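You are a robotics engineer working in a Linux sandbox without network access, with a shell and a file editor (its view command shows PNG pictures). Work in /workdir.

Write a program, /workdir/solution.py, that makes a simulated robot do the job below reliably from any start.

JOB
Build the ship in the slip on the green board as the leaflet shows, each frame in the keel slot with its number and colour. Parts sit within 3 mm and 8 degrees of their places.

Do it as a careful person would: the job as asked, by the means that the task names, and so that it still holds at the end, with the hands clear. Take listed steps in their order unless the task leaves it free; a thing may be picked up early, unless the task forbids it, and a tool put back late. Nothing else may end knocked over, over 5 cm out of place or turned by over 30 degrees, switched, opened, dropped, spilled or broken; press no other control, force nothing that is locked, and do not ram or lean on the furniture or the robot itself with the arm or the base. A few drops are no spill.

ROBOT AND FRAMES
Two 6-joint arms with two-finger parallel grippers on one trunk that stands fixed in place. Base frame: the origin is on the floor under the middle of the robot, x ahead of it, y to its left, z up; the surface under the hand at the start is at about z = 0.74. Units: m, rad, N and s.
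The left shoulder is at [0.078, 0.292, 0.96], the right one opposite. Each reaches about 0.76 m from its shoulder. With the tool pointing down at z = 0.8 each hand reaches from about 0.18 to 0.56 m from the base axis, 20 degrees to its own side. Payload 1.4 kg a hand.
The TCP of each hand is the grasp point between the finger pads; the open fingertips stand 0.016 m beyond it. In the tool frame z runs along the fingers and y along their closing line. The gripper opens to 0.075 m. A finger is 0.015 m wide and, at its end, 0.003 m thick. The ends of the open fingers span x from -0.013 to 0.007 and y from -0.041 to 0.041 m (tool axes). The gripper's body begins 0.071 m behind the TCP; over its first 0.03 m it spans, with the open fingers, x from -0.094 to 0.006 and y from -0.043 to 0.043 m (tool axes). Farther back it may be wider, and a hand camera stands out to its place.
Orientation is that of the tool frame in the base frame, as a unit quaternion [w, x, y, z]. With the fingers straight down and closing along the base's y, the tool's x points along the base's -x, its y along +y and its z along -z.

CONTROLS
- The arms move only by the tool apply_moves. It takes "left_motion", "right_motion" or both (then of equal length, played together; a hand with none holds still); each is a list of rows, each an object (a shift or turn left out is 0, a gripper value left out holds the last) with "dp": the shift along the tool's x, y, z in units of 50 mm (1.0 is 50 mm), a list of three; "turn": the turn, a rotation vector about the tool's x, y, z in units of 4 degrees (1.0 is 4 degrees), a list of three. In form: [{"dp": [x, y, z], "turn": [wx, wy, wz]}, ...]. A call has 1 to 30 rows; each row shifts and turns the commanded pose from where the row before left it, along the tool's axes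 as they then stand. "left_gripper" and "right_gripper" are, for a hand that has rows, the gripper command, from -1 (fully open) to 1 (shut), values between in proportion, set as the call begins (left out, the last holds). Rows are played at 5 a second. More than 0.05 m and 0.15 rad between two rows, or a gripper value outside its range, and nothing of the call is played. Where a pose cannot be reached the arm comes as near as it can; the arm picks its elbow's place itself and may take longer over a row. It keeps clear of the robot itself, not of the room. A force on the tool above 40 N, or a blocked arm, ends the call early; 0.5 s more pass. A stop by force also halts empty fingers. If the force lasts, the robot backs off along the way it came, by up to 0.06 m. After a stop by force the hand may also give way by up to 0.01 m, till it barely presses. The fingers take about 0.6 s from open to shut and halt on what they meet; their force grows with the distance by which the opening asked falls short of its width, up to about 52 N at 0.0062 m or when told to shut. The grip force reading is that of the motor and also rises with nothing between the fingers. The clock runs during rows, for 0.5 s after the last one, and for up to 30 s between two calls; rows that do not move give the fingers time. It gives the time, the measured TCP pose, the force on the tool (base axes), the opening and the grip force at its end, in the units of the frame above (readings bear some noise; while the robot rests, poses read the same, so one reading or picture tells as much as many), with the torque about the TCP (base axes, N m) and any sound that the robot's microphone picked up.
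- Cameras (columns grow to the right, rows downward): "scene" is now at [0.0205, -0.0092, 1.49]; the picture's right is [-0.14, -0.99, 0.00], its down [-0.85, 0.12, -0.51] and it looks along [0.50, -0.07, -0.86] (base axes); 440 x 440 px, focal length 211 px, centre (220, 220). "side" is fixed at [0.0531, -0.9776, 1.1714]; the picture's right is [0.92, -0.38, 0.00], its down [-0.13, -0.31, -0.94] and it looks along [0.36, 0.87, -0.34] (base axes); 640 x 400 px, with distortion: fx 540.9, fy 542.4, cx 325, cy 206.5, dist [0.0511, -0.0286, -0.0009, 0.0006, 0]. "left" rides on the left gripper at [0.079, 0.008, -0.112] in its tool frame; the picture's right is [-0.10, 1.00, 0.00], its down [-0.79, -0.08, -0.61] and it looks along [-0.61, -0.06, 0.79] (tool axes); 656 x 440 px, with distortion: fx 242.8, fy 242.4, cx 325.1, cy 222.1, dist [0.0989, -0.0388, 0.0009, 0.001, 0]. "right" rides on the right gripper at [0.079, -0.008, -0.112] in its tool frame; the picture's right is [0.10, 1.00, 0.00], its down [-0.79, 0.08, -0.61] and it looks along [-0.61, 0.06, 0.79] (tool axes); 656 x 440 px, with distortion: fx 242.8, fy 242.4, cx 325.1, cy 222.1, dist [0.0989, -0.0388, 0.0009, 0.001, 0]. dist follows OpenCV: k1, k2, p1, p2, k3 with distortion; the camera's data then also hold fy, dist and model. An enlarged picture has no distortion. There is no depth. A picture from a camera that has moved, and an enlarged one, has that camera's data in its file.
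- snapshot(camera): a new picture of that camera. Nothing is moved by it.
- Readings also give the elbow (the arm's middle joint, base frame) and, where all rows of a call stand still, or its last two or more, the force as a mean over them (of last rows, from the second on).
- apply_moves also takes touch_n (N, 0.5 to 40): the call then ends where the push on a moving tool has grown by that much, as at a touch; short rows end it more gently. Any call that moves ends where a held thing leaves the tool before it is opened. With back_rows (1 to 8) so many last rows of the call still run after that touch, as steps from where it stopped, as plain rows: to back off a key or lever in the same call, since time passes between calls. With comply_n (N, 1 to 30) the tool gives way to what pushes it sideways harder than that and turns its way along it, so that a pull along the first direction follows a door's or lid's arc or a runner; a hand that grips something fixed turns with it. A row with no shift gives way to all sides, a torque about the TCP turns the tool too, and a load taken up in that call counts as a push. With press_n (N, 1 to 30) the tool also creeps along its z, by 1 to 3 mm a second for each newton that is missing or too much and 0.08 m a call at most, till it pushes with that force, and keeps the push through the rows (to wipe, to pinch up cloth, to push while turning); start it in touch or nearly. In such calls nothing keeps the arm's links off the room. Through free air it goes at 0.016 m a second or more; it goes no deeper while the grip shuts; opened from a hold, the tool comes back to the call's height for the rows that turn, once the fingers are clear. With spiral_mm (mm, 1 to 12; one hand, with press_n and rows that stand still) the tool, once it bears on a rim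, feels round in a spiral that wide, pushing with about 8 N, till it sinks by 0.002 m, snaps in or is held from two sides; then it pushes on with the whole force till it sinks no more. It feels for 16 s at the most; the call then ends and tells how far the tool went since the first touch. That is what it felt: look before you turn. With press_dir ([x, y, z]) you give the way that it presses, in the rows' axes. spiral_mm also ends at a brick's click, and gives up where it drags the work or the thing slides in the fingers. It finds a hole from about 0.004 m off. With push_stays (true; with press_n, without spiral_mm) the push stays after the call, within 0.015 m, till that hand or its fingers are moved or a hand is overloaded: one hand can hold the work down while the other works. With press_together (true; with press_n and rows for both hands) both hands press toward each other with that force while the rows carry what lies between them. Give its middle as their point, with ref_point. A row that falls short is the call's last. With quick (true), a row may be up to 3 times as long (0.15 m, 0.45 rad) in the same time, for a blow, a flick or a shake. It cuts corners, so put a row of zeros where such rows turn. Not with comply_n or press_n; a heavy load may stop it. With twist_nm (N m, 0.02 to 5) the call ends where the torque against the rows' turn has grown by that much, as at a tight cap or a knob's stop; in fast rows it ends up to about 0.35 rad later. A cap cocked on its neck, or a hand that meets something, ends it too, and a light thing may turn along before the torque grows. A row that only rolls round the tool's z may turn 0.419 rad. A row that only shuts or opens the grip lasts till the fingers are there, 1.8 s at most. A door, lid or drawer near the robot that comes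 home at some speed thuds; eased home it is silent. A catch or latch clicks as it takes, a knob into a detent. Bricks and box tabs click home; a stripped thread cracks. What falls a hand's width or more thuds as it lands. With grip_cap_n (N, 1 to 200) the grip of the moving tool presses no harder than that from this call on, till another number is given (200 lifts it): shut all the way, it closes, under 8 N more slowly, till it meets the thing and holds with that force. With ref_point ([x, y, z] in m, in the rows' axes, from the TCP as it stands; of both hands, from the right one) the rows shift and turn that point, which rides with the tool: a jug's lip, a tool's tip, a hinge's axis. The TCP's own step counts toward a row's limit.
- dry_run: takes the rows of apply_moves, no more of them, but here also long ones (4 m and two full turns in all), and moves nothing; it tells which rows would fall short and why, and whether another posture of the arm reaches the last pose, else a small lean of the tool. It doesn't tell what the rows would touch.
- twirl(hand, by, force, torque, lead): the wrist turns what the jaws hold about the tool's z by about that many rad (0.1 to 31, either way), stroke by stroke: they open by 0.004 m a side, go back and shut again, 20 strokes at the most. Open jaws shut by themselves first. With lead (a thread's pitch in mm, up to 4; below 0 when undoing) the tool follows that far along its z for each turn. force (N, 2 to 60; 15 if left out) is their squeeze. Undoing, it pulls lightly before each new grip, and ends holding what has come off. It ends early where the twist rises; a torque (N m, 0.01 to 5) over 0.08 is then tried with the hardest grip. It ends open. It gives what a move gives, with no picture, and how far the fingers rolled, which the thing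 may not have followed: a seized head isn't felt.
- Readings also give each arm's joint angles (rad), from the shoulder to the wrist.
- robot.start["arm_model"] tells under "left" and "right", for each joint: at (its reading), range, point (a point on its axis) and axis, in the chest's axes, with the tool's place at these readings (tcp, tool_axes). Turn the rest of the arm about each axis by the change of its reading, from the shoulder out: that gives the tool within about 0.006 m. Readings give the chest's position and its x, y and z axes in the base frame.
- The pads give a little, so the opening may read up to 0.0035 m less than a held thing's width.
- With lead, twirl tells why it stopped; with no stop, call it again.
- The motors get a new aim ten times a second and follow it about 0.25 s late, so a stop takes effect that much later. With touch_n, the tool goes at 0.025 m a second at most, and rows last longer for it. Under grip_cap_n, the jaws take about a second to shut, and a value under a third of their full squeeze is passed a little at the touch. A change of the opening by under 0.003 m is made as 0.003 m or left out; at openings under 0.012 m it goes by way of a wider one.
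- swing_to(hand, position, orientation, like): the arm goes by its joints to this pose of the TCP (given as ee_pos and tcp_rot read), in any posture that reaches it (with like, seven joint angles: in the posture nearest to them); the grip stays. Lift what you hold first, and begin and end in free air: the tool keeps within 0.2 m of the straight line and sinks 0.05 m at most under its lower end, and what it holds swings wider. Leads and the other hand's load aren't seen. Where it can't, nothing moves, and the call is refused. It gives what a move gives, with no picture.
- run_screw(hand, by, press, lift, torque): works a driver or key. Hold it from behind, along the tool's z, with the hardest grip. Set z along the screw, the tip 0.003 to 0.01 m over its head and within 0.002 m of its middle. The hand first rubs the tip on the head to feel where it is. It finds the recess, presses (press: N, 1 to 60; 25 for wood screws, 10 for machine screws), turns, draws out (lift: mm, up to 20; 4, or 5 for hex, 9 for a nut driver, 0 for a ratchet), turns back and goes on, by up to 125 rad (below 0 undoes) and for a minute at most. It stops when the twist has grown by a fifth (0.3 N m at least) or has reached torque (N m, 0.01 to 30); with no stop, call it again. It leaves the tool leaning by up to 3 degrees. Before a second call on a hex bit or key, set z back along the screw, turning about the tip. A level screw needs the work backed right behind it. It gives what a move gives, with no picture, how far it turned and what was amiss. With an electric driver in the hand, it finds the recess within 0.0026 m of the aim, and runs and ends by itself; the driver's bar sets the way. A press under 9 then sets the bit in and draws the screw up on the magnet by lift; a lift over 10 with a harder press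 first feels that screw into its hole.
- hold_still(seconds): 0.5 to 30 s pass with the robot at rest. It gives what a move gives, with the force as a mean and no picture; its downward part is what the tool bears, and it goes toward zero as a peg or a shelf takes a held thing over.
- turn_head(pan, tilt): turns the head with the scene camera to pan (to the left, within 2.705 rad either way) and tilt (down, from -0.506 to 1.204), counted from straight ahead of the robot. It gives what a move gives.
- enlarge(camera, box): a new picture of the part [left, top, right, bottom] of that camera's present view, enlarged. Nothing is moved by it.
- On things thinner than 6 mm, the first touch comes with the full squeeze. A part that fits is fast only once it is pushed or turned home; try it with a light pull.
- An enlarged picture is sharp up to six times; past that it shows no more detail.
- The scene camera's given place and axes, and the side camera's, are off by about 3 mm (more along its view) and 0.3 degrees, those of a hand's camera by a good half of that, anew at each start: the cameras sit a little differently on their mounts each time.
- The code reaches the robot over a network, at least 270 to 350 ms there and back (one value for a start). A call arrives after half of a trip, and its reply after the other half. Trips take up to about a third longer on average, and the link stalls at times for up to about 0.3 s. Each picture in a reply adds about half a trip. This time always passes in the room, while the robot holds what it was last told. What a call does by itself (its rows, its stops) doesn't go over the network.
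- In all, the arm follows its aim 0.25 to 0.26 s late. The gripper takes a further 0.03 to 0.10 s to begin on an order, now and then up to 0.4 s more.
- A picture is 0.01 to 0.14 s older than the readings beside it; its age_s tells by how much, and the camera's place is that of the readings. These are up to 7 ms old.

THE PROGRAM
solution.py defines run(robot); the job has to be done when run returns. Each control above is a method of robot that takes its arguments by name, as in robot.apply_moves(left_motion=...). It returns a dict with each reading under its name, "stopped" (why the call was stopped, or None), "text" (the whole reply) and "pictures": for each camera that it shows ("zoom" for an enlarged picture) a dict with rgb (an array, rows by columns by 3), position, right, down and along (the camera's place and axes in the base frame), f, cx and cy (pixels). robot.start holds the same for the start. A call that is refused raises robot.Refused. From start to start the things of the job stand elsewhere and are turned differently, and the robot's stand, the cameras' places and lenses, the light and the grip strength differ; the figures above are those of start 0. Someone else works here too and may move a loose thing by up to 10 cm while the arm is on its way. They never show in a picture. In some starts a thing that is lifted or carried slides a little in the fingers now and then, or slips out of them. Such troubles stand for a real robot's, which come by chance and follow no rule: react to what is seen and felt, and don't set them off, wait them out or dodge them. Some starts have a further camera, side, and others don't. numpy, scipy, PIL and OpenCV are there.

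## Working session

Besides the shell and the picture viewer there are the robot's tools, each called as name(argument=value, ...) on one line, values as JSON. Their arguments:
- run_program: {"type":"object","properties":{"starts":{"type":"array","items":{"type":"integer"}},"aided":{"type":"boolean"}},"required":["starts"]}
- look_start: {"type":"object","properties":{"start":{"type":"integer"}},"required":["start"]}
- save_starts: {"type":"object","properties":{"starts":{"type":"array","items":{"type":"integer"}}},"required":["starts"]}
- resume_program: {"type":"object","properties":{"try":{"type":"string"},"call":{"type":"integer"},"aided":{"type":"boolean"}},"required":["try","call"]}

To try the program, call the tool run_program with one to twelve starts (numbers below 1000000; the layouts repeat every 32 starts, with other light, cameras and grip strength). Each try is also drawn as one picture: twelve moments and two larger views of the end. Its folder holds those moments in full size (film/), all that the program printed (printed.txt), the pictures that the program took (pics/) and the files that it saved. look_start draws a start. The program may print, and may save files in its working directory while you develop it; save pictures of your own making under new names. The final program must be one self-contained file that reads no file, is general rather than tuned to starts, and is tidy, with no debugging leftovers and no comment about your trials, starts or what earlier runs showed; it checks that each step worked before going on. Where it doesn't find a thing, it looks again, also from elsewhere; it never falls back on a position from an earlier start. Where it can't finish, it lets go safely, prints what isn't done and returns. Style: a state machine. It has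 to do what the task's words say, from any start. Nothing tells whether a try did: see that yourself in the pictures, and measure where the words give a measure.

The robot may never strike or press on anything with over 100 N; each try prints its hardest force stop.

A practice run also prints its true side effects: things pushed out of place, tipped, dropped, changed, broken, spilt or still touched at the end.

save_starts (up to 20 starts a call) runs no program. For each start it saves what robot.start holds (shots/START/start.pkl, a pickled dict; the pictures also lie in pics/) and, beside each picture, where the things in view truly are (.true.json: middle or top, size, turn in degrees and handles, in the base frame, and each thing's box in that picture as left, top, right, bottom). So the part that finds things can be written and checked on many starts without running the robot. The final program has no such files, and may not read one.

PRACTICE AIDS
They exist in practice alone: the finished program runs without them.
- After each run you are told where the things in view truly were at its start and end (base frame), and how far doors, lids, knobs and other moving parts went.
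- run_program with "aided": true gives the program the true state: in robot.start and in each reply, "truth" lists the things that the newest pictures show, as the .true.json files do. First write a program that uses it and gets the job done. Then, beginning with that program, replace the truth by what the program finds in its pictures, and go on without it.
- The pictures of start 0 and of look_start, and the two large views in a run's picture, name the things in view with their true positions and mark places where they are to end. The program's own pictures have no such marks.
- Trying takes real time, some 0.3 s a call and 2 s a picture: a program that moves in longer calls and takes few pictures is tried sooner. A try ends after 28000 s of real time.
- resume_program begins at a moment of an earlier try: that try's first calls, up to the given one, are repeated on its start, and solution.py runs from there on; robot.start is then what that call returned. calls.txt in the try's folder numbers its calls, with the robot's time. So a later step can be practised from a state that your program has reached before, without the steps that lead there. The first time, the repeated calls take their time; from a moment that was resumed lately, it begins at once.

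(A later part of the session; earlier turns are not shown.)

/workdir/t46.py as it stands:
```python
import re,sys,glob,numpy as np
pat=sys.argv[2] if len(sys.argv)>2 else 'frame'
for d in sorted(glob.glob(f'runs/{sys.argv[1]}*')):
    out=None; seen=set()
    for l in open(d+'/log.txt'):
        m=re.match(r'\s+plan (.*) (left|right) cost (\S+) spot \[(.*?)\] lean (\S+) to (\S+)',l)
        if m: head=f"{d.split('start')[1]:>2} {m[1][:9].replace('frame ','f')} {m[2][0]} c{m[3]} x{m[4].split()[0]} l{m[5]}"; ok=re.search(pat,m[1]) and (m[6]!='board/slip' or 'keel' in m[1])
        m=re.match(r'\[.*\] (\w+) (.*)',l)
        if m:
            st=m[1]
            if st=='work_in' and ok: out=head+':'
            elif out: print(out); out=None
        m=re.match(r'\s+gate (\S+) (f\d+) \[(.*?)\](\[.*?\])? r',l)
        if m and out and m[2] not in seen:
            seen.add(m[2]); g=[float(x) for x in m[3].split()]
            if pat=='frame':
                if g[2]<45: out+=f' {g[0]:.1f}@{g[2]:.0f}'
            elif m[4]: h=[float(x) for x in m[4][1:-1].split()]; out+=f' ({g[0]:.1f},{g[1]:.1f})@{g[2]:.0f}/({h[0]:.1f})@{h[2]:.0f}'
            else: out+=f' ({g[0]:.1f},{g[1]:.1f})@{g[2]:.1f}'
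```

```bash
cd /workdir && python3 t46.py 030 frame | awk 'NF>=11' | cut -c1-330
```

```text
10 f9 l c3.0 x-17. l35: 0.4@37 0.2@30 -0.0@23 0.2@23 -1.2@21 -1.6@17 -1.0@1
11 f3 l c2.1 x-20. l35: 0.1@36 1.1@22 1.0@23 0.6@22 0.6@22 0.5@23 0.4@22 -1.2@18 -1.0@0
11 f5 l c3.0 x-20. l42: 0.8@37 -0.6@30 -0.1@22 -0.1@23 1.3@22 1.0@23 0.8@22 0.4@23 0.0@22 -0.0@22 0.6@23 -1.3@21 0.9@23 0.6@22 -1.3@20 -1.2@0
11 f7 l c5.1 x-20. l56: 0.5@39 0.2@36 1.2@22 -0.2@22 0.4@22 -1.2@35 -0.1@22 0.0@22 0.6@22 2.1@22 -1.6@28 0.5@22 0.6@22 -1.6@19 -0.7@16 -1.3@21 -3.2@27 -3.3@25 -3.1@23 -3.3@23 -2.8@24 -4.1@22 -3.5@20 2.7@22 2.2@22 1.0@22 5.8@23 -0.8@21 -0.7@10 0.0@4 -0.8@2 -1.3@0
11 f9 r c5.4 x-17. l49: -0.0@35 0.9@18 1.7@10 2.5@10 3.5@10
12 f5 r c4.4 x23. l21: -0.5@34 0.1@26 0.0@26 0.5@26 0.6@26 -1.1@26 -0.9@26 -0.6@26 -0.7@26 -0.3@26 -0.3@26 0.3@25 0.3@26 0.1@25 0.0@26 -1.0@25 -0.4@25 -0.3@25 -0.3@25 -0.2@25 0.2@25 -0.0@25 -1.4@25 -0.3@25 -0.2@25 -1.3@25 -2.3@25 -4.7@16 -4.3@3 -4.2@3 -4.3@3
12 f8 r c3.2 x-20. l35: -0.9@34 1.9@24 1.8@24 -0.7@24 -1.2@23 1.8@23 1.8@23 0.1@23 0.5@23 0.7@24 -0.0@23 0.8@23 1.8@24 -4.0@16 -3.5@1 -3.4@1 -3.4@1
13 f4 l c2.0 x-20. l35: 0.6@35 0.8@22 0.8@22 -1.0@17 -1.2@0
13 f5 l c2.2 x-20. l35: 1.7@36 0.0@23 0.3@22 1.9@23 -1.4@18 -1.1@2 -1.2@0
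13 f6 l c2.6 x-20. l42: -0.4@34 1.1@23 1.2@22 1.0@22 1.1@22 -0.8@19 -1.6@1 -1.1@0
13 f7 l c3.3 x-20. l49: 0.2@36 0.7@22 0.3@16 0.8@2 0.5@-0
13 f8 l c4.5 x-23. l49: 0.4@37 -0.9@22 0.2@21 1.9@21 1.2@21 -1.1@21 1.1@20 2.0@0
13 f9 l c6.5 x-17. l56: -0.1@38 -0.4@30 -0.9@19 -0.6@3 -1.1@1 -1.1@0
14 f7 l c2.4 x-20. l35: -1.8@44 -1.2@35 -0.7@24 -1.3@17 -0.7@0
14 f8 l c2.9 x-20. l42: 1.3@38 -1.1@36 -0.3@26 -0.9@22 -0.6@19 -0.8@2 -0.7@-0
14 f9 l c4.2 x-17. l49: 0.1@37 0.6@22 0.9@22 0.0@22 1.0@22 -1.5@20 3.2@22 -1.6@18 -0.8@0
15 f3 l c1.9 x-20. l28: 0.4@35 0.7@23 0.7@23 0.2@23 0.3@23 0.2@23 0.4@23 1.2@23 -1.5@17 -0.9@1
15 f6 l c2.9 x-20. l42: 0.1@36 0.4@22 0.4@23 1.7@22 0.1@22 0.3@23 -0.9@19 -1.1@2 -1.0@0
15 f7 l c8.7 x-17. l49: 0.3@37 -0.4@30 0.5@24 -0.0@20 0.2@14 0.7@4 0.2@2 0.8@1
 2 f3 l c2.3 x-20. l35: -0.3@35 0.3@22 1.0@22 -1.2@18 -1.1@2 -0.9@0
 2 f4 l c3.0 x-20. l42: 0.5@35 0.8@23 0.8@23 -0.0@22 0.0@22 0.9@22 1.5@23 -1.1@17 -1.2@0
 2 f6 l c4.6 x-23. l49: 0.6@37 0.3@32 -0.4@21 -0.6@19 -1.5@3 -0.8@0
 2 f8 r c4.6 x-20. l49: -1.1@35 0.2@19 0.5@2 0.8@2 1.0@2
 3 f4 l c2.3 x-20. l35: -1.1@34 0.7@22 0.9@22 -0.3@21 -0.9@18 -0.6@0
 3 f5 l c2.8 x-20. l42: -0.1@37 1.3@22 1.2@22 1.1@22 1.1@22 -1.0@19 -1.0@0
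 3 f6 l c3.6 x-20. l49: -0.0@37 -0.4@34 -0.3@19 -0.7@2 -0.4@0
 3 f7 l c4.9 x-20. l56: -1.5@36 1.5@22 -0.8@22 -1.6@12 -2.5@-0
 5 f1 l c2.1 x-23. l28: 0.3@35 1.0@22 1.0@22 -0.6@17 -0.5@0
 5 f2 l c1.8 x-23. l35: 0.7@36 1.1@22 0.9@22 0.7@23 0.5@22 -1.4@21 1.0@22 1.1@22 -1.1@20 -1.5@0
 5 f4 l c3.6 x-20. l42: 0.4@35 0.7@22 0.8@22 -0.8@17 -0.8@2 -1.2@0
 5 f5 l c7.6 x-17. l42: -0.3@34 0.4@23 0.9@23 0.2@22 0.3@22 1.5@23 0.9@22 1.2@22 -1.3@17 -1.3@0
 7 f1 l c3.6 x23. l7: 0.0@36 -0.5@18 -0.9@1 -0.9@1 -1.0@1
 7 f4 l c1.9 x-23. l28: 1.4@34 0.9@23 1.1@22 1.2@22 1.2@22 -0.9@17 -0.9@0
 7 f6 l c2.0 x-23. l28: 0.5@34 1.2@22 0.9@22 -0.4@19 -0.5@0
 7 f7 l c3.3 x-20. l28: -0.2@37 0.4@22 -0.7@14 -0.4@2 -0.7@0
 7 f8 l c6.3 x-20. l42: 0.3@37 0.2@32 0.1@21 -1.0@16 -0.5@1
 8 f1 l c3.6 x23. l21: 0.2@33 0.8@22 0.7@23 -0.9@19 -0.5@0
 8 f2 l c1.8 x-20. l28: 0.5@37 0.6@23 0.6@23 -1.0@19 -1.3@1
 8 f3 r c4.3 x20. l21: 0.1@35 0.3@23 0.3@23 -0.7@18 -1.4@1
 8 f4 l c2.8 x-20. l35: -0.1@35 0.4@23 0.5@23 0.9@22 1.2@23 0.1@22 0.3@23 -1.1@19 -1.1@0
 8 f5 r c4.4 x23. l21: -0.0@34 -0.2@24 -0.2@24 -0.7@24 -0.6@24 0.9@24 1.2@24 -0.4@24 -0.5@24 -2.1@16 -2.2@2 -2.1@2 -2.2@2
 8 f7 r c5.6 x23. l28: -0.1@35 -3.9@19 -3.6@3 -4.0@3 -3.6@3
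 8 f9 r c2.6 x-17. l35: -1.5@33 1.1@23 1.6@23 2.7@23 -2.1@16 -1.5@1
 9 f2 l c2.0 x-20. l28: -0.4@36 -0.6@29 -0.2@22 -0.5@19 -0.8@2 -0.6@0
 9 f3 r c3.8 x23. l14: -0.8@33 0.1@24 0.5@24 -1.1@24 -1.1@24 0.1@24 -0.2@24 -0.5@24 -0.0@24 -0.7@24 -0.8@24 0.2@24 0.2@24 -0.1@24 0.0@24 -0.7@24 -0.7@24 -0.9@24 -0.8@24 -0.1@24 -0.2@24 0.1@24 2.4@23 -2.4@18 -1.7@2 -1.7@2 -1.7@2
 9 f5 r c4.2 x23. l21: -0.1@33 -1.4@18 -1.4@1 -1.4@1 -1.4@1
 9 f9 r c2.6 x-17. l35: -1.7@34 -1.2@28 3.6@22 -1.0@17 -1.0@0
```

```bash
cd /workdir && python3 t46.py 030 frame | awk 'NF<11' | cut -c1-330 | sed 's/^ *//' | awk '{printf "%s | ", $0; if (NR%3==0) print ""}'
```

```text
10 f1 l c2.3 x-23. l28: -0.5@35 0.3@18 -0.2@0 | 10 f2 l c1.8 x-20. l28: -0.6@35 -2.1@16 -1.4@1 | 10 f3 l c1.8 x-20. l28: 0.0@34 -0.5@17 0.7@0 | 
10 f4 l c1.9 x-23. l28: -0.2@34 -1.0@17 -0.8@0 | 10 f5 l c2.2 x-23. l28: 0.5@35 -1.8@16 -0.7@0 | 10 f6 l c1.9 x-23. l28: -0.2@33 -0.9@17 -0.7@0 | 
10 f7 l c1.8 x-20. l28: 0.2@35 0.0@17 0.3@1 | 10 f8 l c2.0 x-20. l35: 0.1@36 -0.8@19 -1.0@0 | 11 f1 l c1.8 x-23. l35: 0.1@36 -0.1@19 -0.7@1 -0.3@-0 | 
11 f2 l c1.8 x-23. l35: -0.4@34 -0.7@16 -1.0@1 | 11 f4 l c2.6 x-20. l35: 0.7@39 0.5@35 -0.6@20 -0.3@0 | 11 f6 l c3.9 x-20. l49: 0.4@35 0.4@18 0.0@1 0.1@0 | 
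11 f8 r c4.1 x-20. l42: -0.1@35 0.2@19 -0.6@-0 | 12 f1 l c3.6 x23. l21: -0.5@37 -0.4@19 -0.6@1 -0.5@0 | 12 f2 l c1.8 x-20. l28: -0.7@34 -0.7@19 -0.6@0 | 
12 f3 r c4.4 x23. l21: 0.4@36 0.1@18 -0.3@0 | 12 f4 l c2.8 x-20. l35: 1.5@36 2.7@22 -0.9@18 -0.6@0 | 12 f6 r c2.5 x-20. l42: -1.9@34 -1.3@26 -1.5@15 -1.2@0 | 
12 f7 r c6.0 x23. l28: -1.4@35 -2.0@17 -1.0@1 | 12 f9 r c2.6 x-17. l35: -0.3@35 -1.2@16 -0.9@1 | 13 f1 l c1.8 x-23. l35: -0.5@36 -0.4@18 -0.5@2 -0.0@0 | 
13 f2 l c1.8 x-20. l28: -0.4@34 -0.0@17 0.5@-0 | 13 f3 l c1.8 x-20. l28: -0.3@36 -0.6@18 -0.5@0 | 14 f1 l c1.8 x-23. l35: -0.5@36 -0.3@18 -0.3@0 | 
14 f2 l c1.8 x-20. l28: -0.3@34 -0.7@17 -0.5@0 | 14 f3 l c1.8 x-20. l28: -0.6@36 -0.1@22 -0.9@16 0.1@0 | 14 f4 l c1.9 x-23. l28: -0.8@34 -0.5@17 -0.7@1 | 
14 f5 l c1.9 x-23. l28: 0.1@34 -1.1@17 -1.0@0 | 14 f6 l c2.0 x-20. l35: 0.0@35 -0.7@17 -0.9@0 | 15 f1 l c2.2 x-23. l28: 0.0@36 -0.8@18 -1.0@2 -0.8@0 | 
15 f2 l c1.8 x-20. l28: 0.0@35 -0.9@18 -1.0@1 | 15 f4 l c2.0 x-20. l35: -0.3@35 -0.4@19 -0.2@0 | 15 f5 l c3.7 x-23. l28: -0.9@34 -0.4@17 -0.9@3 -0.3@0 | 
15 f8 l c5.5 x-23. l56: -0.4@32 0.1@18 0.8@3 0.8@1 | 15 f9 r c5.2 x-17. l49: -0.5@35 -0.9@16 -0.4@0 | 2 f1 l c1.8 x-23. l35: -0.0@36 -0.6@18 -0.8@1 | 
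2 f2 l c2.0 x-20. l35: 1.2@34 -0.8@17 -1.4@1 | 2 f5 l c3.4 x-20. l49: 0.9@36 1.7@23 -1.6@19 -0.8@1 | 2 f7 l c6.0 x-23. l56: -0.7@34 0.1@20 -0.6@15 -0.2@1 | 
2 f9 r c6.3 x-17. l56: -0.0@35 -1.7@16 -1.3@-0 | 3 f1 l c1.8 x-23. l35: -0.6@35 -0.0@18 -0.4@1 0.1@0 | 3 f2 l c1.8 x-20. l28: -0.9@36 -0.5@19 -1.2@1 -0.5@0 | 
3 f3 l c2.0 x-20. l35: -0.6@36 -1.6@18 -1.8@1 -1.4@0 | 3 f8 r c4.5 x-20. l49: -0.5@34 0.2@18 0.3@2 0.7@1 | 3 f9 r c6.0 x-17. l56: 0.3@35 -1.0@15 -0.6@0 | 
5 f3 r c2.5 x-20. l28: 0.8@36 -0.1@19 -0.3@2 -0.1@0 | 5 f6 r c4.2 x-20. l49: -0.7@34 -2.5@17 -1.2@0 | 5 f7 r c3.9 x-20. l28: -0.0@35 -0.1@18 0.6@1 | 
5 f8 r c2.5 x-20. l28: -1.0@35 -1.2@18 -0.4@0 | 5 f9 r c3.1 x-17. l42: -2.2@32 -0.3@16 0.2@-0 | 7 f2 l c1.8 x-20. l28: 0.2@35 -1.0@18 -1.2@0 | 
7 f3 l c3.8 x-23. l7: -0.6@34 0.0@17 -0.7@0 | 7 f5 l c14.3 x-23. l7: -0.9@33 0.1@18 -0.3@0 | 7 f9 r c3.6 x-17. l28: -1.0@33 -0.2@17 0.1@0 | 
8 f6 r c2.5 x-20. l42: -0.1@34 -1.5@17 -1.2@0 | 8 f8 r c3.1 x-20. l35: -0.5@34 -0.7@17 -0.5@0 | 9 f1 l c4.9 x23. l21: -0.6@33 -1.2@16 -1.2@1 | 
9 f4 l c4.2 x-20. l42: -1.1@37 -0.9@18 -1.1@3 -0.7@0 | 9 f6 r c2.0 x-20. l35: -1.3@34 -1.1@15 -0.9@0 | 9 f7 r c3.9 x20. l21: -0.4@34 -0.5@17 -0.3@1 | 
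9 f8 r c4.6 x-23. l49: -0.5@34 0.1@21 -0.4@15 0.3@0 | 
```

```bash
cd /workdir && awk '/plan frame 7/{p=1} /plan frame 8/{p=0} p' runs/030_start11/log.txt | awk '{k=$1 $2 $3; if (k!=last) print; last=k}' | cut -c1-230 | head -70
```

```text
   plan frame 7 left cost 5.1 spot [-20.   0.  40.] lean 56 to keel [  0.  -60.   15.7]
[276 t=602 real=958 cpu=86] approach frame 7
   f121 v2 tool[ 1.3 -0.2  1.5][0.1 0.2 0.1] st 0.75/1484 | frame 7 0.80/58 [-0.  -0.3 -0.1][-0.2 -0.  -0.1]
[279 t=606 real=965 cpu=87] grasp frame 7
   f122 v1 tool[-0.1 -0.6 -0.5][ 0.1 -0.  -0. ] st 0.72/521 | frame 7 0.85/46 [ 0.5 -0.2 -0. ][-0.2 -0.3 -0. ]
   f123 v1 tool[-0.1 -0.2 -0.1][ 0.   0.  -0.1] st 0.85/359 | frame 7 0.85/40 [0.7 0.1 0.4][ 0.1 -1.   0.3]
   f124 v1 tool[-0.  0. -0.][0. 0. 0.] st 0.84/364 | frame 7 0.83/43 [-0.   0.2  1. ][ 0.  -2.4  0.3]
[284 t=618 real=979 cpu=89] carry frame 7
   f125 v2 tool[ 1.  -2.  -0.3][ 0.3 -0.1  0.2] st 0.65/1551 | cam 0.58/97 [-0.7  0.1  0. ][ 0.   0.  -0.1] | keel 0.72/286 [0.2 0.2 0.3][-0.   0.2  0. ] | frame 7 0.68/31 [-0.   0.2  0. ][ 0.2 -0.3  0. ]
   f126 v1 tool[ 0.1 -0.4 -0.1][-0.1 -0.  -0. ] st 0.69/614 | cam 0.59/96 [-0.  -0.1  0. ][ 0.  0. -0.] | keel 0.71/287 [0.2 0.1 0.3][-0.   0.2  0. ] | frame 7 0.75/47 [-2.3 -1.  -0.9][-0.   3.9 -1.6]
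[287 t=625 real=991 cpu=90] line_up frame 7
   f127 v1 tool[-0.   0.5 -0.1][-0.2  0.1  0. ] st 0.68/468 | cam 0.54/102 [ 0.1 -0.3  0. ][ 0.  0. -0.] | keel 0.75/236 [0.2 0.1 0.3][-0.   0.1  0. ] | frame 7 0.67/32 [0.1 0.2 0.3][ 0.3 -0.1 -0. ]
      gate 50 f127 [-0.3  2.5 47.5] r[ 0.5  0.4 -0.1] aim [-0.7  0.7] d [-0.4 -0.5  1.9] F [-1.4  1.3 -0.3] w 3.9
   f128 v1 tool[ 0.2 -0.   0.2][ 0.  -0.   0.1] st 0.68/479 | cam 0.55/105 [ 0.  -0.1  0. ][0. 0. 0.] | keel 0.74/234 [0.2 0.1 0.3][-0.   0.2  0. ] | frame 7 0.68/33 [0.3 0.2 0. ][ 0.3 -0.4  0. ]
      gate 50 f128 [-0.1  1.4 47.5] r[-0.1 -0.4  0.2] aim [-0.7  0.7] d [-0.3 -0.5  1.3] F [-0.4 -1.4  0.8] w 3.9
[291 t=637 real=1009 cpu=91] work_in frame 7
      gate 50 f128 [-0.1  1.4 47.5] r[-0.1 -0.4  0.2] aim [-0.7  0.7] d [-0.3 -0.5  1.3] F [-0.4 -1.4  0.8] w 3.9
   f129 v1 tool[-0.9  0.4 -0. ][-0.   0.1 -0.1] st 0.70/413 | cam 0.51/107 [ 0. -0.  0.][0. 0. 0.] | keel 0.79/220 [0.2 0.2 0.3][-0.   0.4  0. ] | frame 7 0.63/31 [-0.3  0.1  0.2][ 0.1  0.2 -0. ]
      gate 34 f129 [ 0.5 -0.4 39.2] r[-0.5 -0.1  0.1] aim [-0.7  0.7] d [-1.3  1.2 -4. ] F [-2.7  3.2  0.3] w 3.9
   f130 v1 tool[ 1.2 -0.2  0.7][ 0.1  0.1 -0. ] st 0.71/407 | cam 0.56/119 [0.2 0.1 0. ][0.  0.  0.1] | keel 0.81/210 [0.1 0.3 0.3][-0.   0.4  0. ] | frame 7 0.61/29 [-0.6  0.1  0.2][ 0.1  0.5 -0. ]
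      gate 34 f130 [ 0.2 -0.5 35.6] r[-0.7  0.1  0. ] aim [-0.7  0.7] d [-2.8  1.8 -3. ] F [ 1.5 -2.7 -0.8] w 3.9
   f131 v1 tool[-1.1 -0.4 -0.6][ 0.1  0.1 -0. ] st 0.69/358 | cam 0.47/107 [-0.   0.1  0. ][0. 0. 0.] | keel 0.82/194 [0.1 0.1 0.2][-0.   0.9  0. ] | frame 7 0.65/25 [-0.2  0.1  0.1][0.1 0.1 0.1]
      gate 17 f131 [ 1.2 -0.5 21.9] r[-0.4 -0.8 -0.1] aim [-0.7  0.7] d [-1.9  0.5 -3.6] F [-4.2  5.4  1.7] w 3.9
   f132 v1 tool[0.2 0.2 0.4][-0.1  0.1  0.1] st 0.69/376 | cam 0.50/113 [-0.1 -0.1  0. ][ 0.  0. -0.] | keel 0.80/198 [0.1 0.1 0.2][-0.   0.9  0. ] | frame 7 0.62/26 [-0.5  0.2 -0. ][ 0.2  0.4 -0. ]
      gate 17 f132 [-0.2 -0.6 21.7] r[-0.2  0.5 -0.1] aim [-1.2  0.9] d [-1.   1.8 -5. ] F [-0.7  0.1  1.3] w 3.9
   f133 v1 tool[0.1 0.1 0.4][ 0.1 -0.  -0.1] st 0.69/369 | cam 0.52/119 [-0.1 -0.1  0. ][0. 0. 0.] | keel 0.82/196 [ 0.1 -0.   0.2][-0.   2.6  0. ] | frame 7 0.62/26 [-0.2  0.2  0.1][0.3 0.1 0. ]
      gate 17 f133 [ 0.4 -0.7 21.9] r[-0.8 -2.5  0. ] aim [-1.2  0.9] d [-3.   2.8 -5.2] F [ 0.9 -2.   2.2] w 3.9
   f134 v1 tool[-0.5 -0.2 -1. ][-0.1 -0.1  0.1] st 0.70/388 | cam 0.51/102 [ 0.4 -0.1  0. ][0. 0. 0.] | keel 0.80/207 [0.1 0.  0.1][-0.   1.5  0. ] | frame 7 0.63/30 [0.4 0.2 0.2][ 0.4 -0.5 -0. ]
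      gate 17 f134 [-1.2 -1.7 34.9] r[-0.1 -0.5 -0.1] aim [-1.2  1.1] d [  0.5   2.4 -16.4] F [-3.  -0.7  5.1] w 3.9
   f135 v1 tool[ 0.4 -0.1  0.5][ 0.1  0.  -0. ] st 0.72/369 | cam 0.52/115 [-0.1  0.1  0. ][0. 0. 0.] | keel 0.85/189 [0.1 0.1 0.2][-0.   2.3  0. ] | frame 7 0.61/26 [-0.1  0.2  0. ][0.3 0.  0. ]
      gate 17 f135 [-0.1 -0.7 21.7] r[-0.6 -0.7 -0.2] aim [-0.6  1.7] d [-1.1  1.5 -5.3] F [-2.5  3.   1.3] w 3.9
   f136 v1 tool[ 0.3 -0.1  0.3][ 0. -0. -0.] st 0.70/377 | cam 0.49/112 [-0.  0.  0.][ 0.  0. -0.] | keel 0.83/197 [0.1 0.  0.2][-0.   2.3  0. ] | frame 7 0.60/26 [-0.1  0.2  0. ][ 0.2 -0.   0. ]
      gate 17 f136 [ 0.  -0.7 21.7] r[-0.8 -0.8 -0.2] aim [-0.6  1.7] d [-1.4  3.1 -5. ] F [-0.1 -0.6  0.5] w 3.9
   f137 v1 tool[-0.1 -0.1 -0. ][-0.1  0.1  0. ] st 0.70/367 | cam 0.47/107 [-0.  0.  0.][ 0.  0. -0.] | keel 0.83/194 [0.  0.  0.1][-0.   0.6  0. ] | frame 7 0.62/27 [-0.1  0.1  0.1][ 0.2 -0.   0. ]
      gate 17 f137 [ 0.6 -0.6 21.6] r[-0.2  1.8 -0.2] aim [-0.6  1.9] d [-0.1  2.1 -4.3] F [-0.2 -0.4  1.1] w 3.9
   f138 v1 tool[-0.2  0.5  0.4][ 0.2 -0.  -0. ] st 0.69/372 | cam 0.52/115 [-0.2 -0.2  0. ][0. 0. 0.] | keel 0.83/194 [ 0.1 -0.1  0.2][-0.   1.9  0. ] | frame 7 0.64/24 [0.4 0.3 0. ][ 0.4 -0.5  0. ]
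      gate 17 f138 [ 2.1 -0.6 21.9] r[-0.6 -2.2 -0.3] aim [-0.6  1.9] d [-3.7  4.2 -5.1] F [ 0.7 -1.6  1.4] w 3.9
   f139 v1 tool[-0.3 -0.3 -1.1][-0.1  0.1  0. ] st 0.72/373 | cam 0.50/104 [ 0.3 -0.1  0. ][ 0.  0. -0.] | keel 0.84/206 [0.1 0.1 0.1][-0.   0.8  0. ] | frame 7 0.68/26 [0.1 0.1 0.1][ 0.2 -0.2  0. ]
      gate 17 f139 [-1.6 -0.3 28.3] r[-0.4  1.1 -0. ] aim [-1.3  1.9] d [ -0.2   1.4 -10. ] F [-0.1  0.   3. ] w 3.9
   f140 v1 tool[-0.2 -0.1  0.2][0.1 0.1 0. ] st 0.70/371 | cam 0.51/113 [-0.1  0.   0. ][0. 0. 0.] | keel 0.83/197 [0.1 0.  0.2][-0.   1.7  0. ] | frame 7 0.65/26 [0.  0.1 0. ][ 0.1 -0.1  0. ]
      gate 17 f140 [ 0.5 -0.8 21.7] r[-0.6 -1.2 -0.3] aim [-0.3  1.5] d [-0.9  1.7 -4.6] F [-5.3  6.9  2.8] w 3.9
   f141 v1 tool[ 0.3 -0.1  0.4][-0.   0.1  0.1] st 0.69/367 | cam 0.50/114 [-0.1  0.   0. ][ 0.  0. -0.] | keel 0.82/193 [0.  0.  0.1][-0.   0.9  0. ] | frame 7 0.63/25 [0.1 0.1 0. ][ 0.2 -0.2  0. ]
      gate 17 f141 [ 0.6 -0.7 21.6] r[-0.5  0.3 -0.5] aim [-0.3  1.5] d [-1.3  2.8 -5.1] F [-1.5  2.6  1.1] w 3.9
   f142 v1 tool[0.1 0.1 0.3][ 0.1  0.1 -0.1] st 0.69/373 | cam 0.53/116 [-0.1 -0.   0. ][0. 0. 0.] | keel 0.82/192 [ 0.1 -0.   0.2][-0.   1.4  0. ] | frame 7 0.57/27 [-0.1  0.2  0.1][ 0.3 -0.   0. ]
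      gate 17 f142 [-1.6 -0.7 19. ] r[-0.5 -0.3 -0.4] aim [-1.   1.2] d [ 0.3  1.5 -2.3] F [ 0.4 -1.4 -0.2] w 3.9
   f143 v1 tool[-0.3 -0.1 -0.5][-0.1  0.1  0. ] st 0.69/354 | cam 0.50/115 [0.1 0.  0. ][ 0.  0. -0.] | keel 0.85/187 [0.1 0.  0.1][-0.   1.1  0. ] | frame 7 0.49/24 [-0.2  0.1  0.2][0.1 0.  0. ]
   f144 v1 tool[-0.1 -0.   0. ][0.  0.1 0. ] st 0.68/367 | cam 0.50/116 [-0.  0.  0.][0. 0. 0.] | keel 0.82/197 [0.  0.  0.1][-0.   1.1  0. ] | frame 7 0.57/38 [ 0.8 -0.6  2.2][ 2.4 -6.5 -3.6]
      gate -2 f144 [-0.7 -1.7 16.5] r[ 1.7 -7.  -3.9] aim [-1.   1.2] d [ -1.3   3.6 -15.4] F [-2.2 -0.1  3.9] w 3.9
   f145 v1 tool[-0.4 -0.1 -0.5][-0.1 -0.1  0. ] st 0.71/395 | cam 0.54/120 [0. 0. 0.][ 0.  0. -0.] | keel 0.86/190 [ 0.  0. -0.][-0.   3.4  0. ] | frame 7 0.51/44 [-0.4  0.1 -0. ][0.3 0.3 0.1]
      gate -2 f145 [-1.3 -2.2 21.1] r[ 0.6 -3.7 -0.5] aim [-0.6  1.7] d [ -0.4   4.  -21.6] F [-3.2  0.8  5.1] w 3.9
   f146 v1 tool[1.3 0.1 0.5][-0.1 -0.2 -0. ] st 0.70/441 | cam 0.55/117 [ 0.2 -0.   0. ][ 0.  0. -0.] | keel 0.81/218 [-0.  -0.1  0. ][-0.   4.4 -0. ] | frame 7 0.45/45 [ 0.2 -0.1  0.1][-0.  -0.3  0.1]
   f147 v1 tool[ 0.1  0.  -0.1][ 0.  -0.2 -0. ] st 0.70/430 | cam 0.56/117 [ 0.1 -0.   0. ][0. 0. 0.] | keel 0.81/216 [ 0.  -0.1  0. ][-0.   4.2  0. ] | frame 7 0.60/42 [-2.2  0.6 -1.4][-2.3  2.2  3.7]
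      gate 17 f147 [-3.2 -2.9 27.3] r[-3.6 -0.2  3. ] aim [-0.1  2.3] d [  0.1   4.8 -12.7] F [ 0.5 -3.9  2.9] w 3.9
   f148 v1 tool[-0.6 -0.2 -0.5][ 0.1 -0.2 -0.1] st 0.71/393 | cam 0.54/107 [0.  0.1 0. ][ 0.  0. -0.] | keel 0.80/212 [0.1 0.  0.1][-0.  4.  0.] | frame 7 0.55/30 [-0.1  0.  -0. ][ 0. -0. -0.]
      gate 17 f148 [-3.3 -2.3 25. ] r[-0.4  0.  -0.6] aim [1.  2.7] d [ 3.9  4.2 -7.6] F [-1.4 -1.3  1.7] w 3.9
   f149 v1 tool[ 0.  -0.   0.8][-0.1 -0.2 -0.1] st 0.70/392 | cam 0.53/108 [-0.2  0.   0. ][ 0.   0.  -0.1] | keel 0.81/214 [0.  0.1 0.1][-0.  4.  0.] | frame 7 0.57/32 [0.2 0.3 0.1][ 0.4 -0.3 -0. ]
      gate 17 f149 [-3.1 -2.  23.4] r[ 0.2 -0.4 -0.6] aim [1.3 2.7] d [ 5.3  4.5 -7.3] F [-1.5 -0.3  1.8] w 3.9
   f150 v1 tool[ 0.1 -0.1  0.2][-0.  -0.2 -0.1] st 0.70/386 | cam 0.52/108 [-0.   0.1  0. ][ 0.  0. -0.] | keel 0.81/207 [0.1 0.1 0.2][-0.   4.2  0. ] | frame 7 0.59/29 [ 0.1  0.1 -0.1][ 0.2 -0.2  0. ]
      gate 17 f150 [-3.3 -2.2 23. ] r[-0.3 -0.1 -0.6] aim [1.3 2.7] d [ 4.1  4.2 -6.7] F [-1.5 -1.3  3.7] w 3.9
   f151 v1 tool[-1.  -0.5  1. ][-0.3 -0.3 -0.2] st 0.70/385 | cam 0.52/102 [-0.6  0.2  0. ][ 0.   0.  -0.2] | keel 0.80/213 [0.  0.1 0.2][-0.   4.5 -0. ] | frame 7 0.60/31 [ 0.7 -0.1  1.2][-0.1 -0.6  0. ]
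      gate 17 f151 [-2.8 -2.1 24.3] r[-0.  -0.5 -0.3] aim [1.3 2.4] d [ 6.2  3.7 -6.4] F [-1.9 -0.9  1.6] w 3.9
   f152 v1 tool[ 0.5 -0.2  0.1][-0.2 -0.1 -0. ] st 0.71/388 | cam 0.54/108 [0.1 0.1 0. ][ 0.   0.  -0.1] | keel 0.81/212 [0.1 0.1 0.2][-0.   4.2 -0. ] | frame 7 0.60/28 [-0.   0.1 -0.2][ 0.1 -0.1 -0. ]
      gate 17 f152 [-4.1 -1.2 21.5] r[ 0.7  0.5 -0.2] aim [1.3 2.4] d [ 4.3  3.8 -6.5] F [ 0.7 -6.   3.9] w 3.9
   f153 v1 tool[-0.9 -0.3  0.3][-0.1 -0.1 -0.2] st 0.69/377 | cam 0.45/107 [-0.3  0.1  0. ][ 0.   0.  -0.1] | keel 0.81/206 [0.1 0.1 0.3][-0.   2.4  0. ] | frame 7 0.55/33 [0.1 0.3 0. ][ 0.4 -0.2 -0. ]
      gate 17 f153 [-3.5 -0.1 20. ] r[ 1.   2.2 -0.5] aim [1.3 2.7] d [ 6.7  3.  -2.9] F [ 0.  -2.   2.8] w 3.9
   f154 v1 tool[-0.2 -0.1  0.2][-0.1 -0.   0. ] st 0.68/392 | cam 0.49/108 [-0.1  0.   0. ][ 0.  0. -0.] | keel 0.78/208 [0.1 0.  0.3][-0.  2.  0.] | frame 7 0.53/32 [-0.4  0.1  0.4][ 0.1  0.4 -0. ]
      gate 17 f154 [ 2.7 -0.6 22.1] r[-0.7  0.7 -0.2] aim [1.3 2. ] d [-1.1  1.9 -4.6] F [-0.5 -2.8  2.6] w 3.9
   f155 v1 tool[-0.5  0.1  0.1][-0.   0.  -0.1] st 0.68/387 | cam 0.48/110 [-0.1 -0.1  0. ][ 0.  0. -0.] | keel 0.79/202 [ 0.1 -0.   0.3][-0.   1.6  0. ] | frame 7 0.54/33 [ 0.   0.1 -0. ][ 0.1 -0.1 -0. ]
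      gate 17 f155 [ 2.2 -0.6 21.7] r[-0.5 -0.3  0.1] aim [-0.1  0.9] d [-1.1  1.5 -4.7] F [-5.2  8.5  1. ] w 3.9
   f156 v1 tool[ 0.3 -0.1  0.2][-0.   0.2  0.1] st 0.68/400 | cam 0.48/113 [-0.  0.  0.][0. 0. 0.] | keel 0.80/209 [0.1 0.  0.3][-0.  -0.3  0. ] | frame 7 0.64/32 [0.1 0.2 0.1][ 0.3 -0.1 -0. ]
```

```bash
cd /workdir && python3 t46.py 030 'deck$' | awk 'NF>=12' | cut -c1-700; python3 t46.py 030 'house|grat|cask|caps|mast' | awk 'NF>=10' | cut -c1-300
```

```text
10 aft deck r c7.2 x0. l28: (-0.9,-0.9)@9/(-0.6)@17 (-0.8,-0.9)@9/(-1.4)@19 (0.1,-0.0)@4/(0.0)@13 (0.1,0.0)@5/(0.0)@9 (0.0,0.1)@5/(-0.0)@9 (-0.2,-0.1)@2/(-0.0)@4 (-0.3,-0.1)@0/(-0.7)@2
10 fore deck r c3.1 x0. l7: (-0.7,-0.0)@12/(-0.5)@20 (-0.8,-0.4)@9/(3.0)@13 (2.9,-0.6)@9/(2.0)@15 (-1.8,-0.3)@9/(-0.8)@11 (0.4,-0.8)@9/(0.0)@14 (0.5,-0.9)@9/(0.1)@13 (0.3,-0.4)@9/(-0.1)@16 (0.3,-0.4)@9/(-0.4)@15 (1.1,-0.9)@9/(0.2)@16 (-0.6,0.0)@9/(-0.2)@17 (-0.7,-0.1)@9/(-1.0)@17 (-0.9,0.7)@9/(-0.4)@18 (-0.7,0.5)@9/(-0.8)@18 (-1.2,1.5)@9/(-1.1)@17 (-1.9,0.2)@9/(-1.5)@17 (-0.4,-2.1)@8/(-1.0)@16 (1.5,-0.0)@9/(1.8)@16 (-1.2,-0.3)@9/(-1.4)@15 (-0.7,1.3)@9/(-1.1)@16 (1.5,-1.2)@9/(1.3)@18 (0.4,-0.8)@9/(0.5)@18 (1.6,-1.1)@9/(1.6)@18 (0.3,-1.8)@9/(0.8)@15 (0.0,-0.0)@4/(-0.7)@14 (0.1,-0.2)@1/(-0.2)@5 (-0.0,-0.2)@-0/(-0.2)@1
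11 aft deck r c4.0 x0. l14: (-1.5,-0.5)@9/(-1.9)@16 (-1.4,-0.5)@9/(-1.8)@19 (-2.2,-0.0)@9/(-1.5)@15 (-0.9,-0.2)@9/(0.0)@14 (-0.9,-0.2)@9/(-0.6)@18 (-0.4,0.1)@1/(-0.5)@10 (-0.0,-0.2)@2/(0.0)@6 (-0.1,-0.2)@0/(-0.5)@2
11 fore deck r c2.1 x0. l7: (-1.3,0.4)@12/(-1.5)@21 (1.3,0.6)@9/(-1.7)@12 (1.4,-0.3)@9/(2.4)@15 (-1.2,1.0)@9/(-1.4)@14 (0.5,-0.1)@9/(0.6)@13 (0.6,-0.0)@9/(1.0)@12 (-1.5,1.8)@9/(-1.8)@16 (-0.5,-0.4)@2/(-0.0)@10 (0.1,-0.2)@5/(0.5)@9 (0.0,-0.3)@5/(0.4)@9 (0.1,0.1)@5/(-0.1)@9 (-0.1,0.0)@6/(-0.2)@9 (-0.2,-0.3)@-0/(-0.2)@0
12 aft deck r c1.9 x0. l7: (-1.8,-0.9)@12/(-1.5)@21 (-1.3,0.4)@9/(0.5)@14 (-1.3,0.8)@9/(-1.5)@16 (1.2,0.3)@9/(1.5)@14 (0.2,-0.3)@6/(-0.5)@14 (-0.4,0.2)@0/(-0.8)@1
14 aft deck r c4.7 x0. l28: (-1.4,-1.1)@10/(-1.3)@17 (-1.0,-0.7)@9/(-1.1)@18 (0.8,-0.8)@9/(1.0)@18 (-0.0,-0.1)@1/(0.2)@10 (-0.1,0.1)@5/(0.6)@10 (-0.1,0.2)@5/(0.6)@10 (0.1,0.3)@0/(-0.4)@3 (0.0,0.3)@0/(-0.3)@2 (0.0,0.3)@0/(-0.3)@3 (-0.0,0.2)@0/(-0.2)@3
14 fore deck r c4.0 x0. l14: (-1.0,-0.9)@11/(-0.4)@20 (-0.3,0.3)@3/(1.7)@12 (-0.1,-0.2)@4/(2.0)@10 (-0.3,-0.2)@0/(-0.3)@4 (-0.3,-0.4)@-0/(-0.2)@1
15 fore deck r c1.9 x0. l7: (-0.9,0.4)@13/(-1.7)@21 (0.7,0.7)@9/(-1.5)@16 (0.9,-1.7)@9/(0.7)@16 (-0.2,-0.2)@4/(0.6)@13 (0.1,-0.2)@3/(0.2)@9 (0.2,-0.1)@3/(0.3)@9 (-0.6,-0.3)@1/(-0.8)@3 (-0.0,-0.3)@0/(-0.7)@0
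 2 fore deck r c2.9 x0. l-7: (-1.3,-0.6)@12/(-1.4)@20 (-1.0,-0.8)@9/(-1.7)@17 (1.6,0.9)@9/(1.3)@14 (0.8,-2.3)@9/(0.8)@16 (-1.4,2.3)@9/(-1.2)@16 (0.6,1.1)@9/(1.1)@11 (1.4,-1.2)@9/(2.0)@13 (-2.1,-0.0)@9/(-2.3)@14 (-0.7,-0.6)@9/(0.1)@13 (0.1,-0.4)@2/(-0.5)@9 (-0.5,0.1)@0/(-0.1)@2
 3 aft deck r c4.2 x0. l28: (0.4,-1.1)@13/(-0.3)@22 (0.6,-0.9)@10/(-4.5)@15 (-0.4,1.6)@9/(0.3)@17 (1.7,-0.8)@10/(2.0)@19 (-0.4,-0.2)@5/(-0.0)@14 (-0.4,-0.1)@5/(-0.1)@10 (-0.4,-0.1)@6/(-0.2)@10 (-0.5,-0.1)@1/(-0.6)@5 (-0.5,-0.2)@0/(-0.6)@2 (-0.5,-0.2)@0/(-0.7)@2 (-0.4,-0.2)@0/(-0.8)@3
 3 fore deck r c3.1 x0. l14: (-1.1,0.0)@13/(0.0)@22 (-1.3,-0.8)@9/(3.5)@15 (-1.5,-0.2)@9/(-1.3)@16 (1.1,-0.8)@9/(-0.2)@18 (-0.7,-0.6)@9/(0.2)@16 (-0.6,-0.7)@9/(-0.2)@16 (0.3,0.1)@9/(0.8)@17 (0.3,0.0)@9/(0.5)@18 (0.2,-0.0)@3/(-0.0)@12 (0.1,-0.2)@1/(-0.4)@5 (0.2,-0.2)@0/(-0.7)@3 (0.2,-0.4)@0/(-0.5)@1
 5 aft deck r c1.9 x0. l7: (-0.2,-0.4)@14/(0.2)@22 (0.1,-0.2)@5/(0.4)@14 (0.3,-0.2)@4/(0.1)@10 (0.1,-0.2)@4/(0.2)@10 (0.0,-0.1)@1/(-0.8)@4 (0.2,0.1)@0/(-0.2)@1
 5 fore deck r c1.9 x0. l7: (-1.4,-1.1)@11/(-1.0)@19 (-1.3,-1.2)@9/(-0.8)@15 (0.3,0.3)@2/(-0.5)@10 (0.0,-0.3)@1/(0.0)@4 (0.3,0.2)@0/(-0.3)@0
 7 aft deck r c1.9 x0. l7: (-0.7,-0.3)@13/(-0.3)@22 (-0.6,0.0)@2/(-0.9)@11 (-0.5,-0.1)@1/(-0.1)@5 (-0.5,-0.1)@0/(-0.3)@2 (-0.5,-0.1)@0/(-0.3)@2
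 7 fore deck r c2.6 x0. l7: (-0.6,-0.2)@14/(-0.7)@22 (-0.6,0.2)@10/(-4.0)@13 (1.4,-0.4)@10/(0.9)@15 (-0.1,-0.1)@5/(1.0)@12 (-0.2,-0.0)@2/(1.2)@10 (-0.3,0.3)@0/(-0.7)@2
 8 aft deck r c2.2 x0. l-0: (-1.3,-0.2)@11/(-1.3)@19 (-0.5,0.4)@4/(-0.6)@13 (-0.3,0.4)@1/(-0.7)@5 (-0.3,0.4)@1/(-0.6)@3 (-0.3,0.4)@1/(-0.7)@2 (-0.1,0.3)@1/(-0.4)@1
 9 aft deck r c1.9 x0. l7: (-2.0,-0.3)@12/(-2.2)@20 (0.0,0.1)@4/(-0.3)@12 (-0.2,0.0)@1/(-0.0)@5 (-0.1,-0.0)@1/(0.0)@3 (-0.1,-0.0)@0/(0.0)@2 (-0.2,-0.0)@0/(0.0)@0
 9 fore deck r c1.9 x0. l7: (0.1,-0.3)@12/(-0.3)@21 (1.0,-1.0)@9/(-2.5)@13 (-0.0,0.1)@3/(1.2)@12 (0.2,0.0)@1/(1.0)@9 (0.2,0.0)@2/(0.9)@9 (-0.6,-0.2)@0/(-0.7)@3 (-0.5,-0.2)@0/(-0.5)@0
11 grating r c4.2 x0. l7: (-1.5,-1.5)@10.0 (-1.3,-1.2)@9.4 (-1.5,-1.8)@10.8 (-1.3,2.0)@9.6 (1.8,-0.4)@8.2 (-2.4,0.1)@9.0 (1.6,0.2)@9.0 (-1.9,-0.3)@9.1 (1.5,-0.0)@8.6 (-3.9,-0.7)@8.8 (0.4,-0.2)@3.2 (0.5,-0.2)@0.8
11 near cask r c9.2 x0. l42: (-0.1,-0.1)@10.5 (0.1,-0.5)@1.5 (0.4,-0.2)@0.2
11 aft mast r c2.7 x0. l28: (-0.1,-0.4)@14.5 (0.3,-0.2)@7.0 (-0.0,-0.0)@0.3
11 fore mast r c2.1 x0. l28: (-1.9,0.1)@19.3 (0.6,0.3)@9.8 (1.3,0.0)@-1.4
12 far cask r c3.3 x-0. l7: (-0.8,0.3)@7.7 (-0.2,-0.5)@1.8 (-0.1,-0.2)@0.1
12 aft mast r c1.3 x0. l14: (-1.6,0.1)@17.8 (-2.7,-0.3)@15.8 (1.5,-0.7)@15.7 (0.3,-0.2)@6.5 (0.4,0.1)@-0.2
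12 fore mast r c1.3 x0. l7: (-1.4,-0.6)@17.2 (-1.7,-0.6)@15.9 (0.5,-0.2)@9.6 (0.6,-0.2)@-0.2
14 deckhouse l c3.4 x0. l21: (-1.9,0.4)@9.5 (-1.6,0.3)@9.5 (0.1,0.5)@5.0 (0.2,0.4)@0.4
14 grating r c8.5 x0. l21: (-1.9,-1.6)@9.9 (0.8,-0.2)@8.3 (-0.1,-0.4)@1.3 (0.0,-0.3)@0.1
14 far cask l c6.6 x0. l28: (-1.5,0.7)@6.5 (0.7,0.4)@2.6 (0.5,0.2)@-0.1
14 near cask l c5.4 x0. l21: (-0.7,0.9)@8.7 (0.6,1.2)@4.6 (0.2,-0.7)@1.2 (0.2,-0.4)@-0.4
14 aft mast r c3.9 x0. l42: (-0.6,-0.3)@18.2 (0.1,-0.2)@6.8 (0.1,0.0)@-0.0
14 fore mast r c2.5 x0. l28: (-1.1,-0.4)@17.1 (-0.4,-0.6)@9.1 (-0.1,-0.4)@0.2
15 aft mast r c2.1 x0. l28: (-0.6,-1.7)@16.2 (0.3,0.0)@9.2 (-0.2,0.1)@0.1
15 fore mast r c1.6 x0. l21: (-0.1,-0.8)@17.4 (-1.2,-1.0)@15.3 (1.0,0.0)@10.2 (0.2,-0.2)@0.2
 2 far cask r c4.9 x0. l28: (-1.4,-0.2)@6.9 (0.6,0.4)@5.3 (0.3,-0.1)@0.0
 3 grating r c4.3 x0. l-7: (-1.3,-0.6)@12.6 (-0.3,0.2)@4.3 (-0.3,0.4)@1.1 (-0.2,0.4)@1.1 (-0.2,0.4)@1.0
 3 far cask r c5.6 x0. l28: (-1.6,-0.8)@8.0 (0.7,-0.4)@2.0 (0.8,-0.2)@0.1
 3 near cask l c10.2 x0. l42: (-0.7,-0.1)@10.4 (-0.2,-0.2)@1.4 (0.5,-0.7)@-0.1
 3 aft mast r c2.9 x0. l35: (-2.0,-0.5)@16.1 (1.1,0.6)@6.8 (0.8,0.4)@0.0
 3 fore mast r c2.4 x0. l28: (-2.2,-0.2)@16.2 (-0.1,-0.0)@8.1 (-0.1,0.1)@-0.0
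 5 grating r c3.8 x0. l7: (-1.6,-1.0)@12.0 (-2.5,-1.1)@9.3 (0.6,-0.3)@3.0 (0.2,-0.1)@-0.1
 5 aft mast r c1.6 x0. l21: (0.0,-0.5)@18.2 (0.2,-0.4)@9.2 (0.3,-0.4)@0.5
 5 fore mast r c1.6 x0. l21: (-1.1,-0.3)@16.7 (-2.3,-0.5)@16.1 (1.3,-0.7)@15.8 (0.1,-0.4)@8.7 (-0.0,-0.2)@0.0
 7 grating r c7.1 x0. l-28: (-0.2,-0.3)@14.1 (0.4,-1.4)@9.0 (-0.2,-0.4)@4.6 (-0.1,-0.2)@-0.1
 7 near cask r c4.1 x-0. l14: (-0.3,-0.7)@8.9 (0.1,-0.4)@1.1 (-0.0,-0.3)@0.0
 7 aft mast r c1.3 x0. l14: (-1.6,-0.3)@16.7 (0.3,-0.3)@8.1 (0.0,-0.2)@-0.6
 7 fore mast r c1.3 x0. l7: (-1.6,-0.6)@18.4 (0.6,-0.2)@11.0 (0.5,-0.1)@-0.5
 9 aft mast r c1.3 x0. l14: (-0.9,0.1)@19.6 (-0.0,-0.1)@9.9 (-0.6,-0.5)@0.3
 9 fore mast r c1.4 x0. l14: (-1.6,-1.8)@19.7 (-0.9,-1.7)@16.0 (1.8,1.1)@15.9 (-2.4,2.3)@16.0 (-0.3,1.3)@15.9 (0.4,-0.4)@10.6 (0.1,-0.2)@-0.1
```

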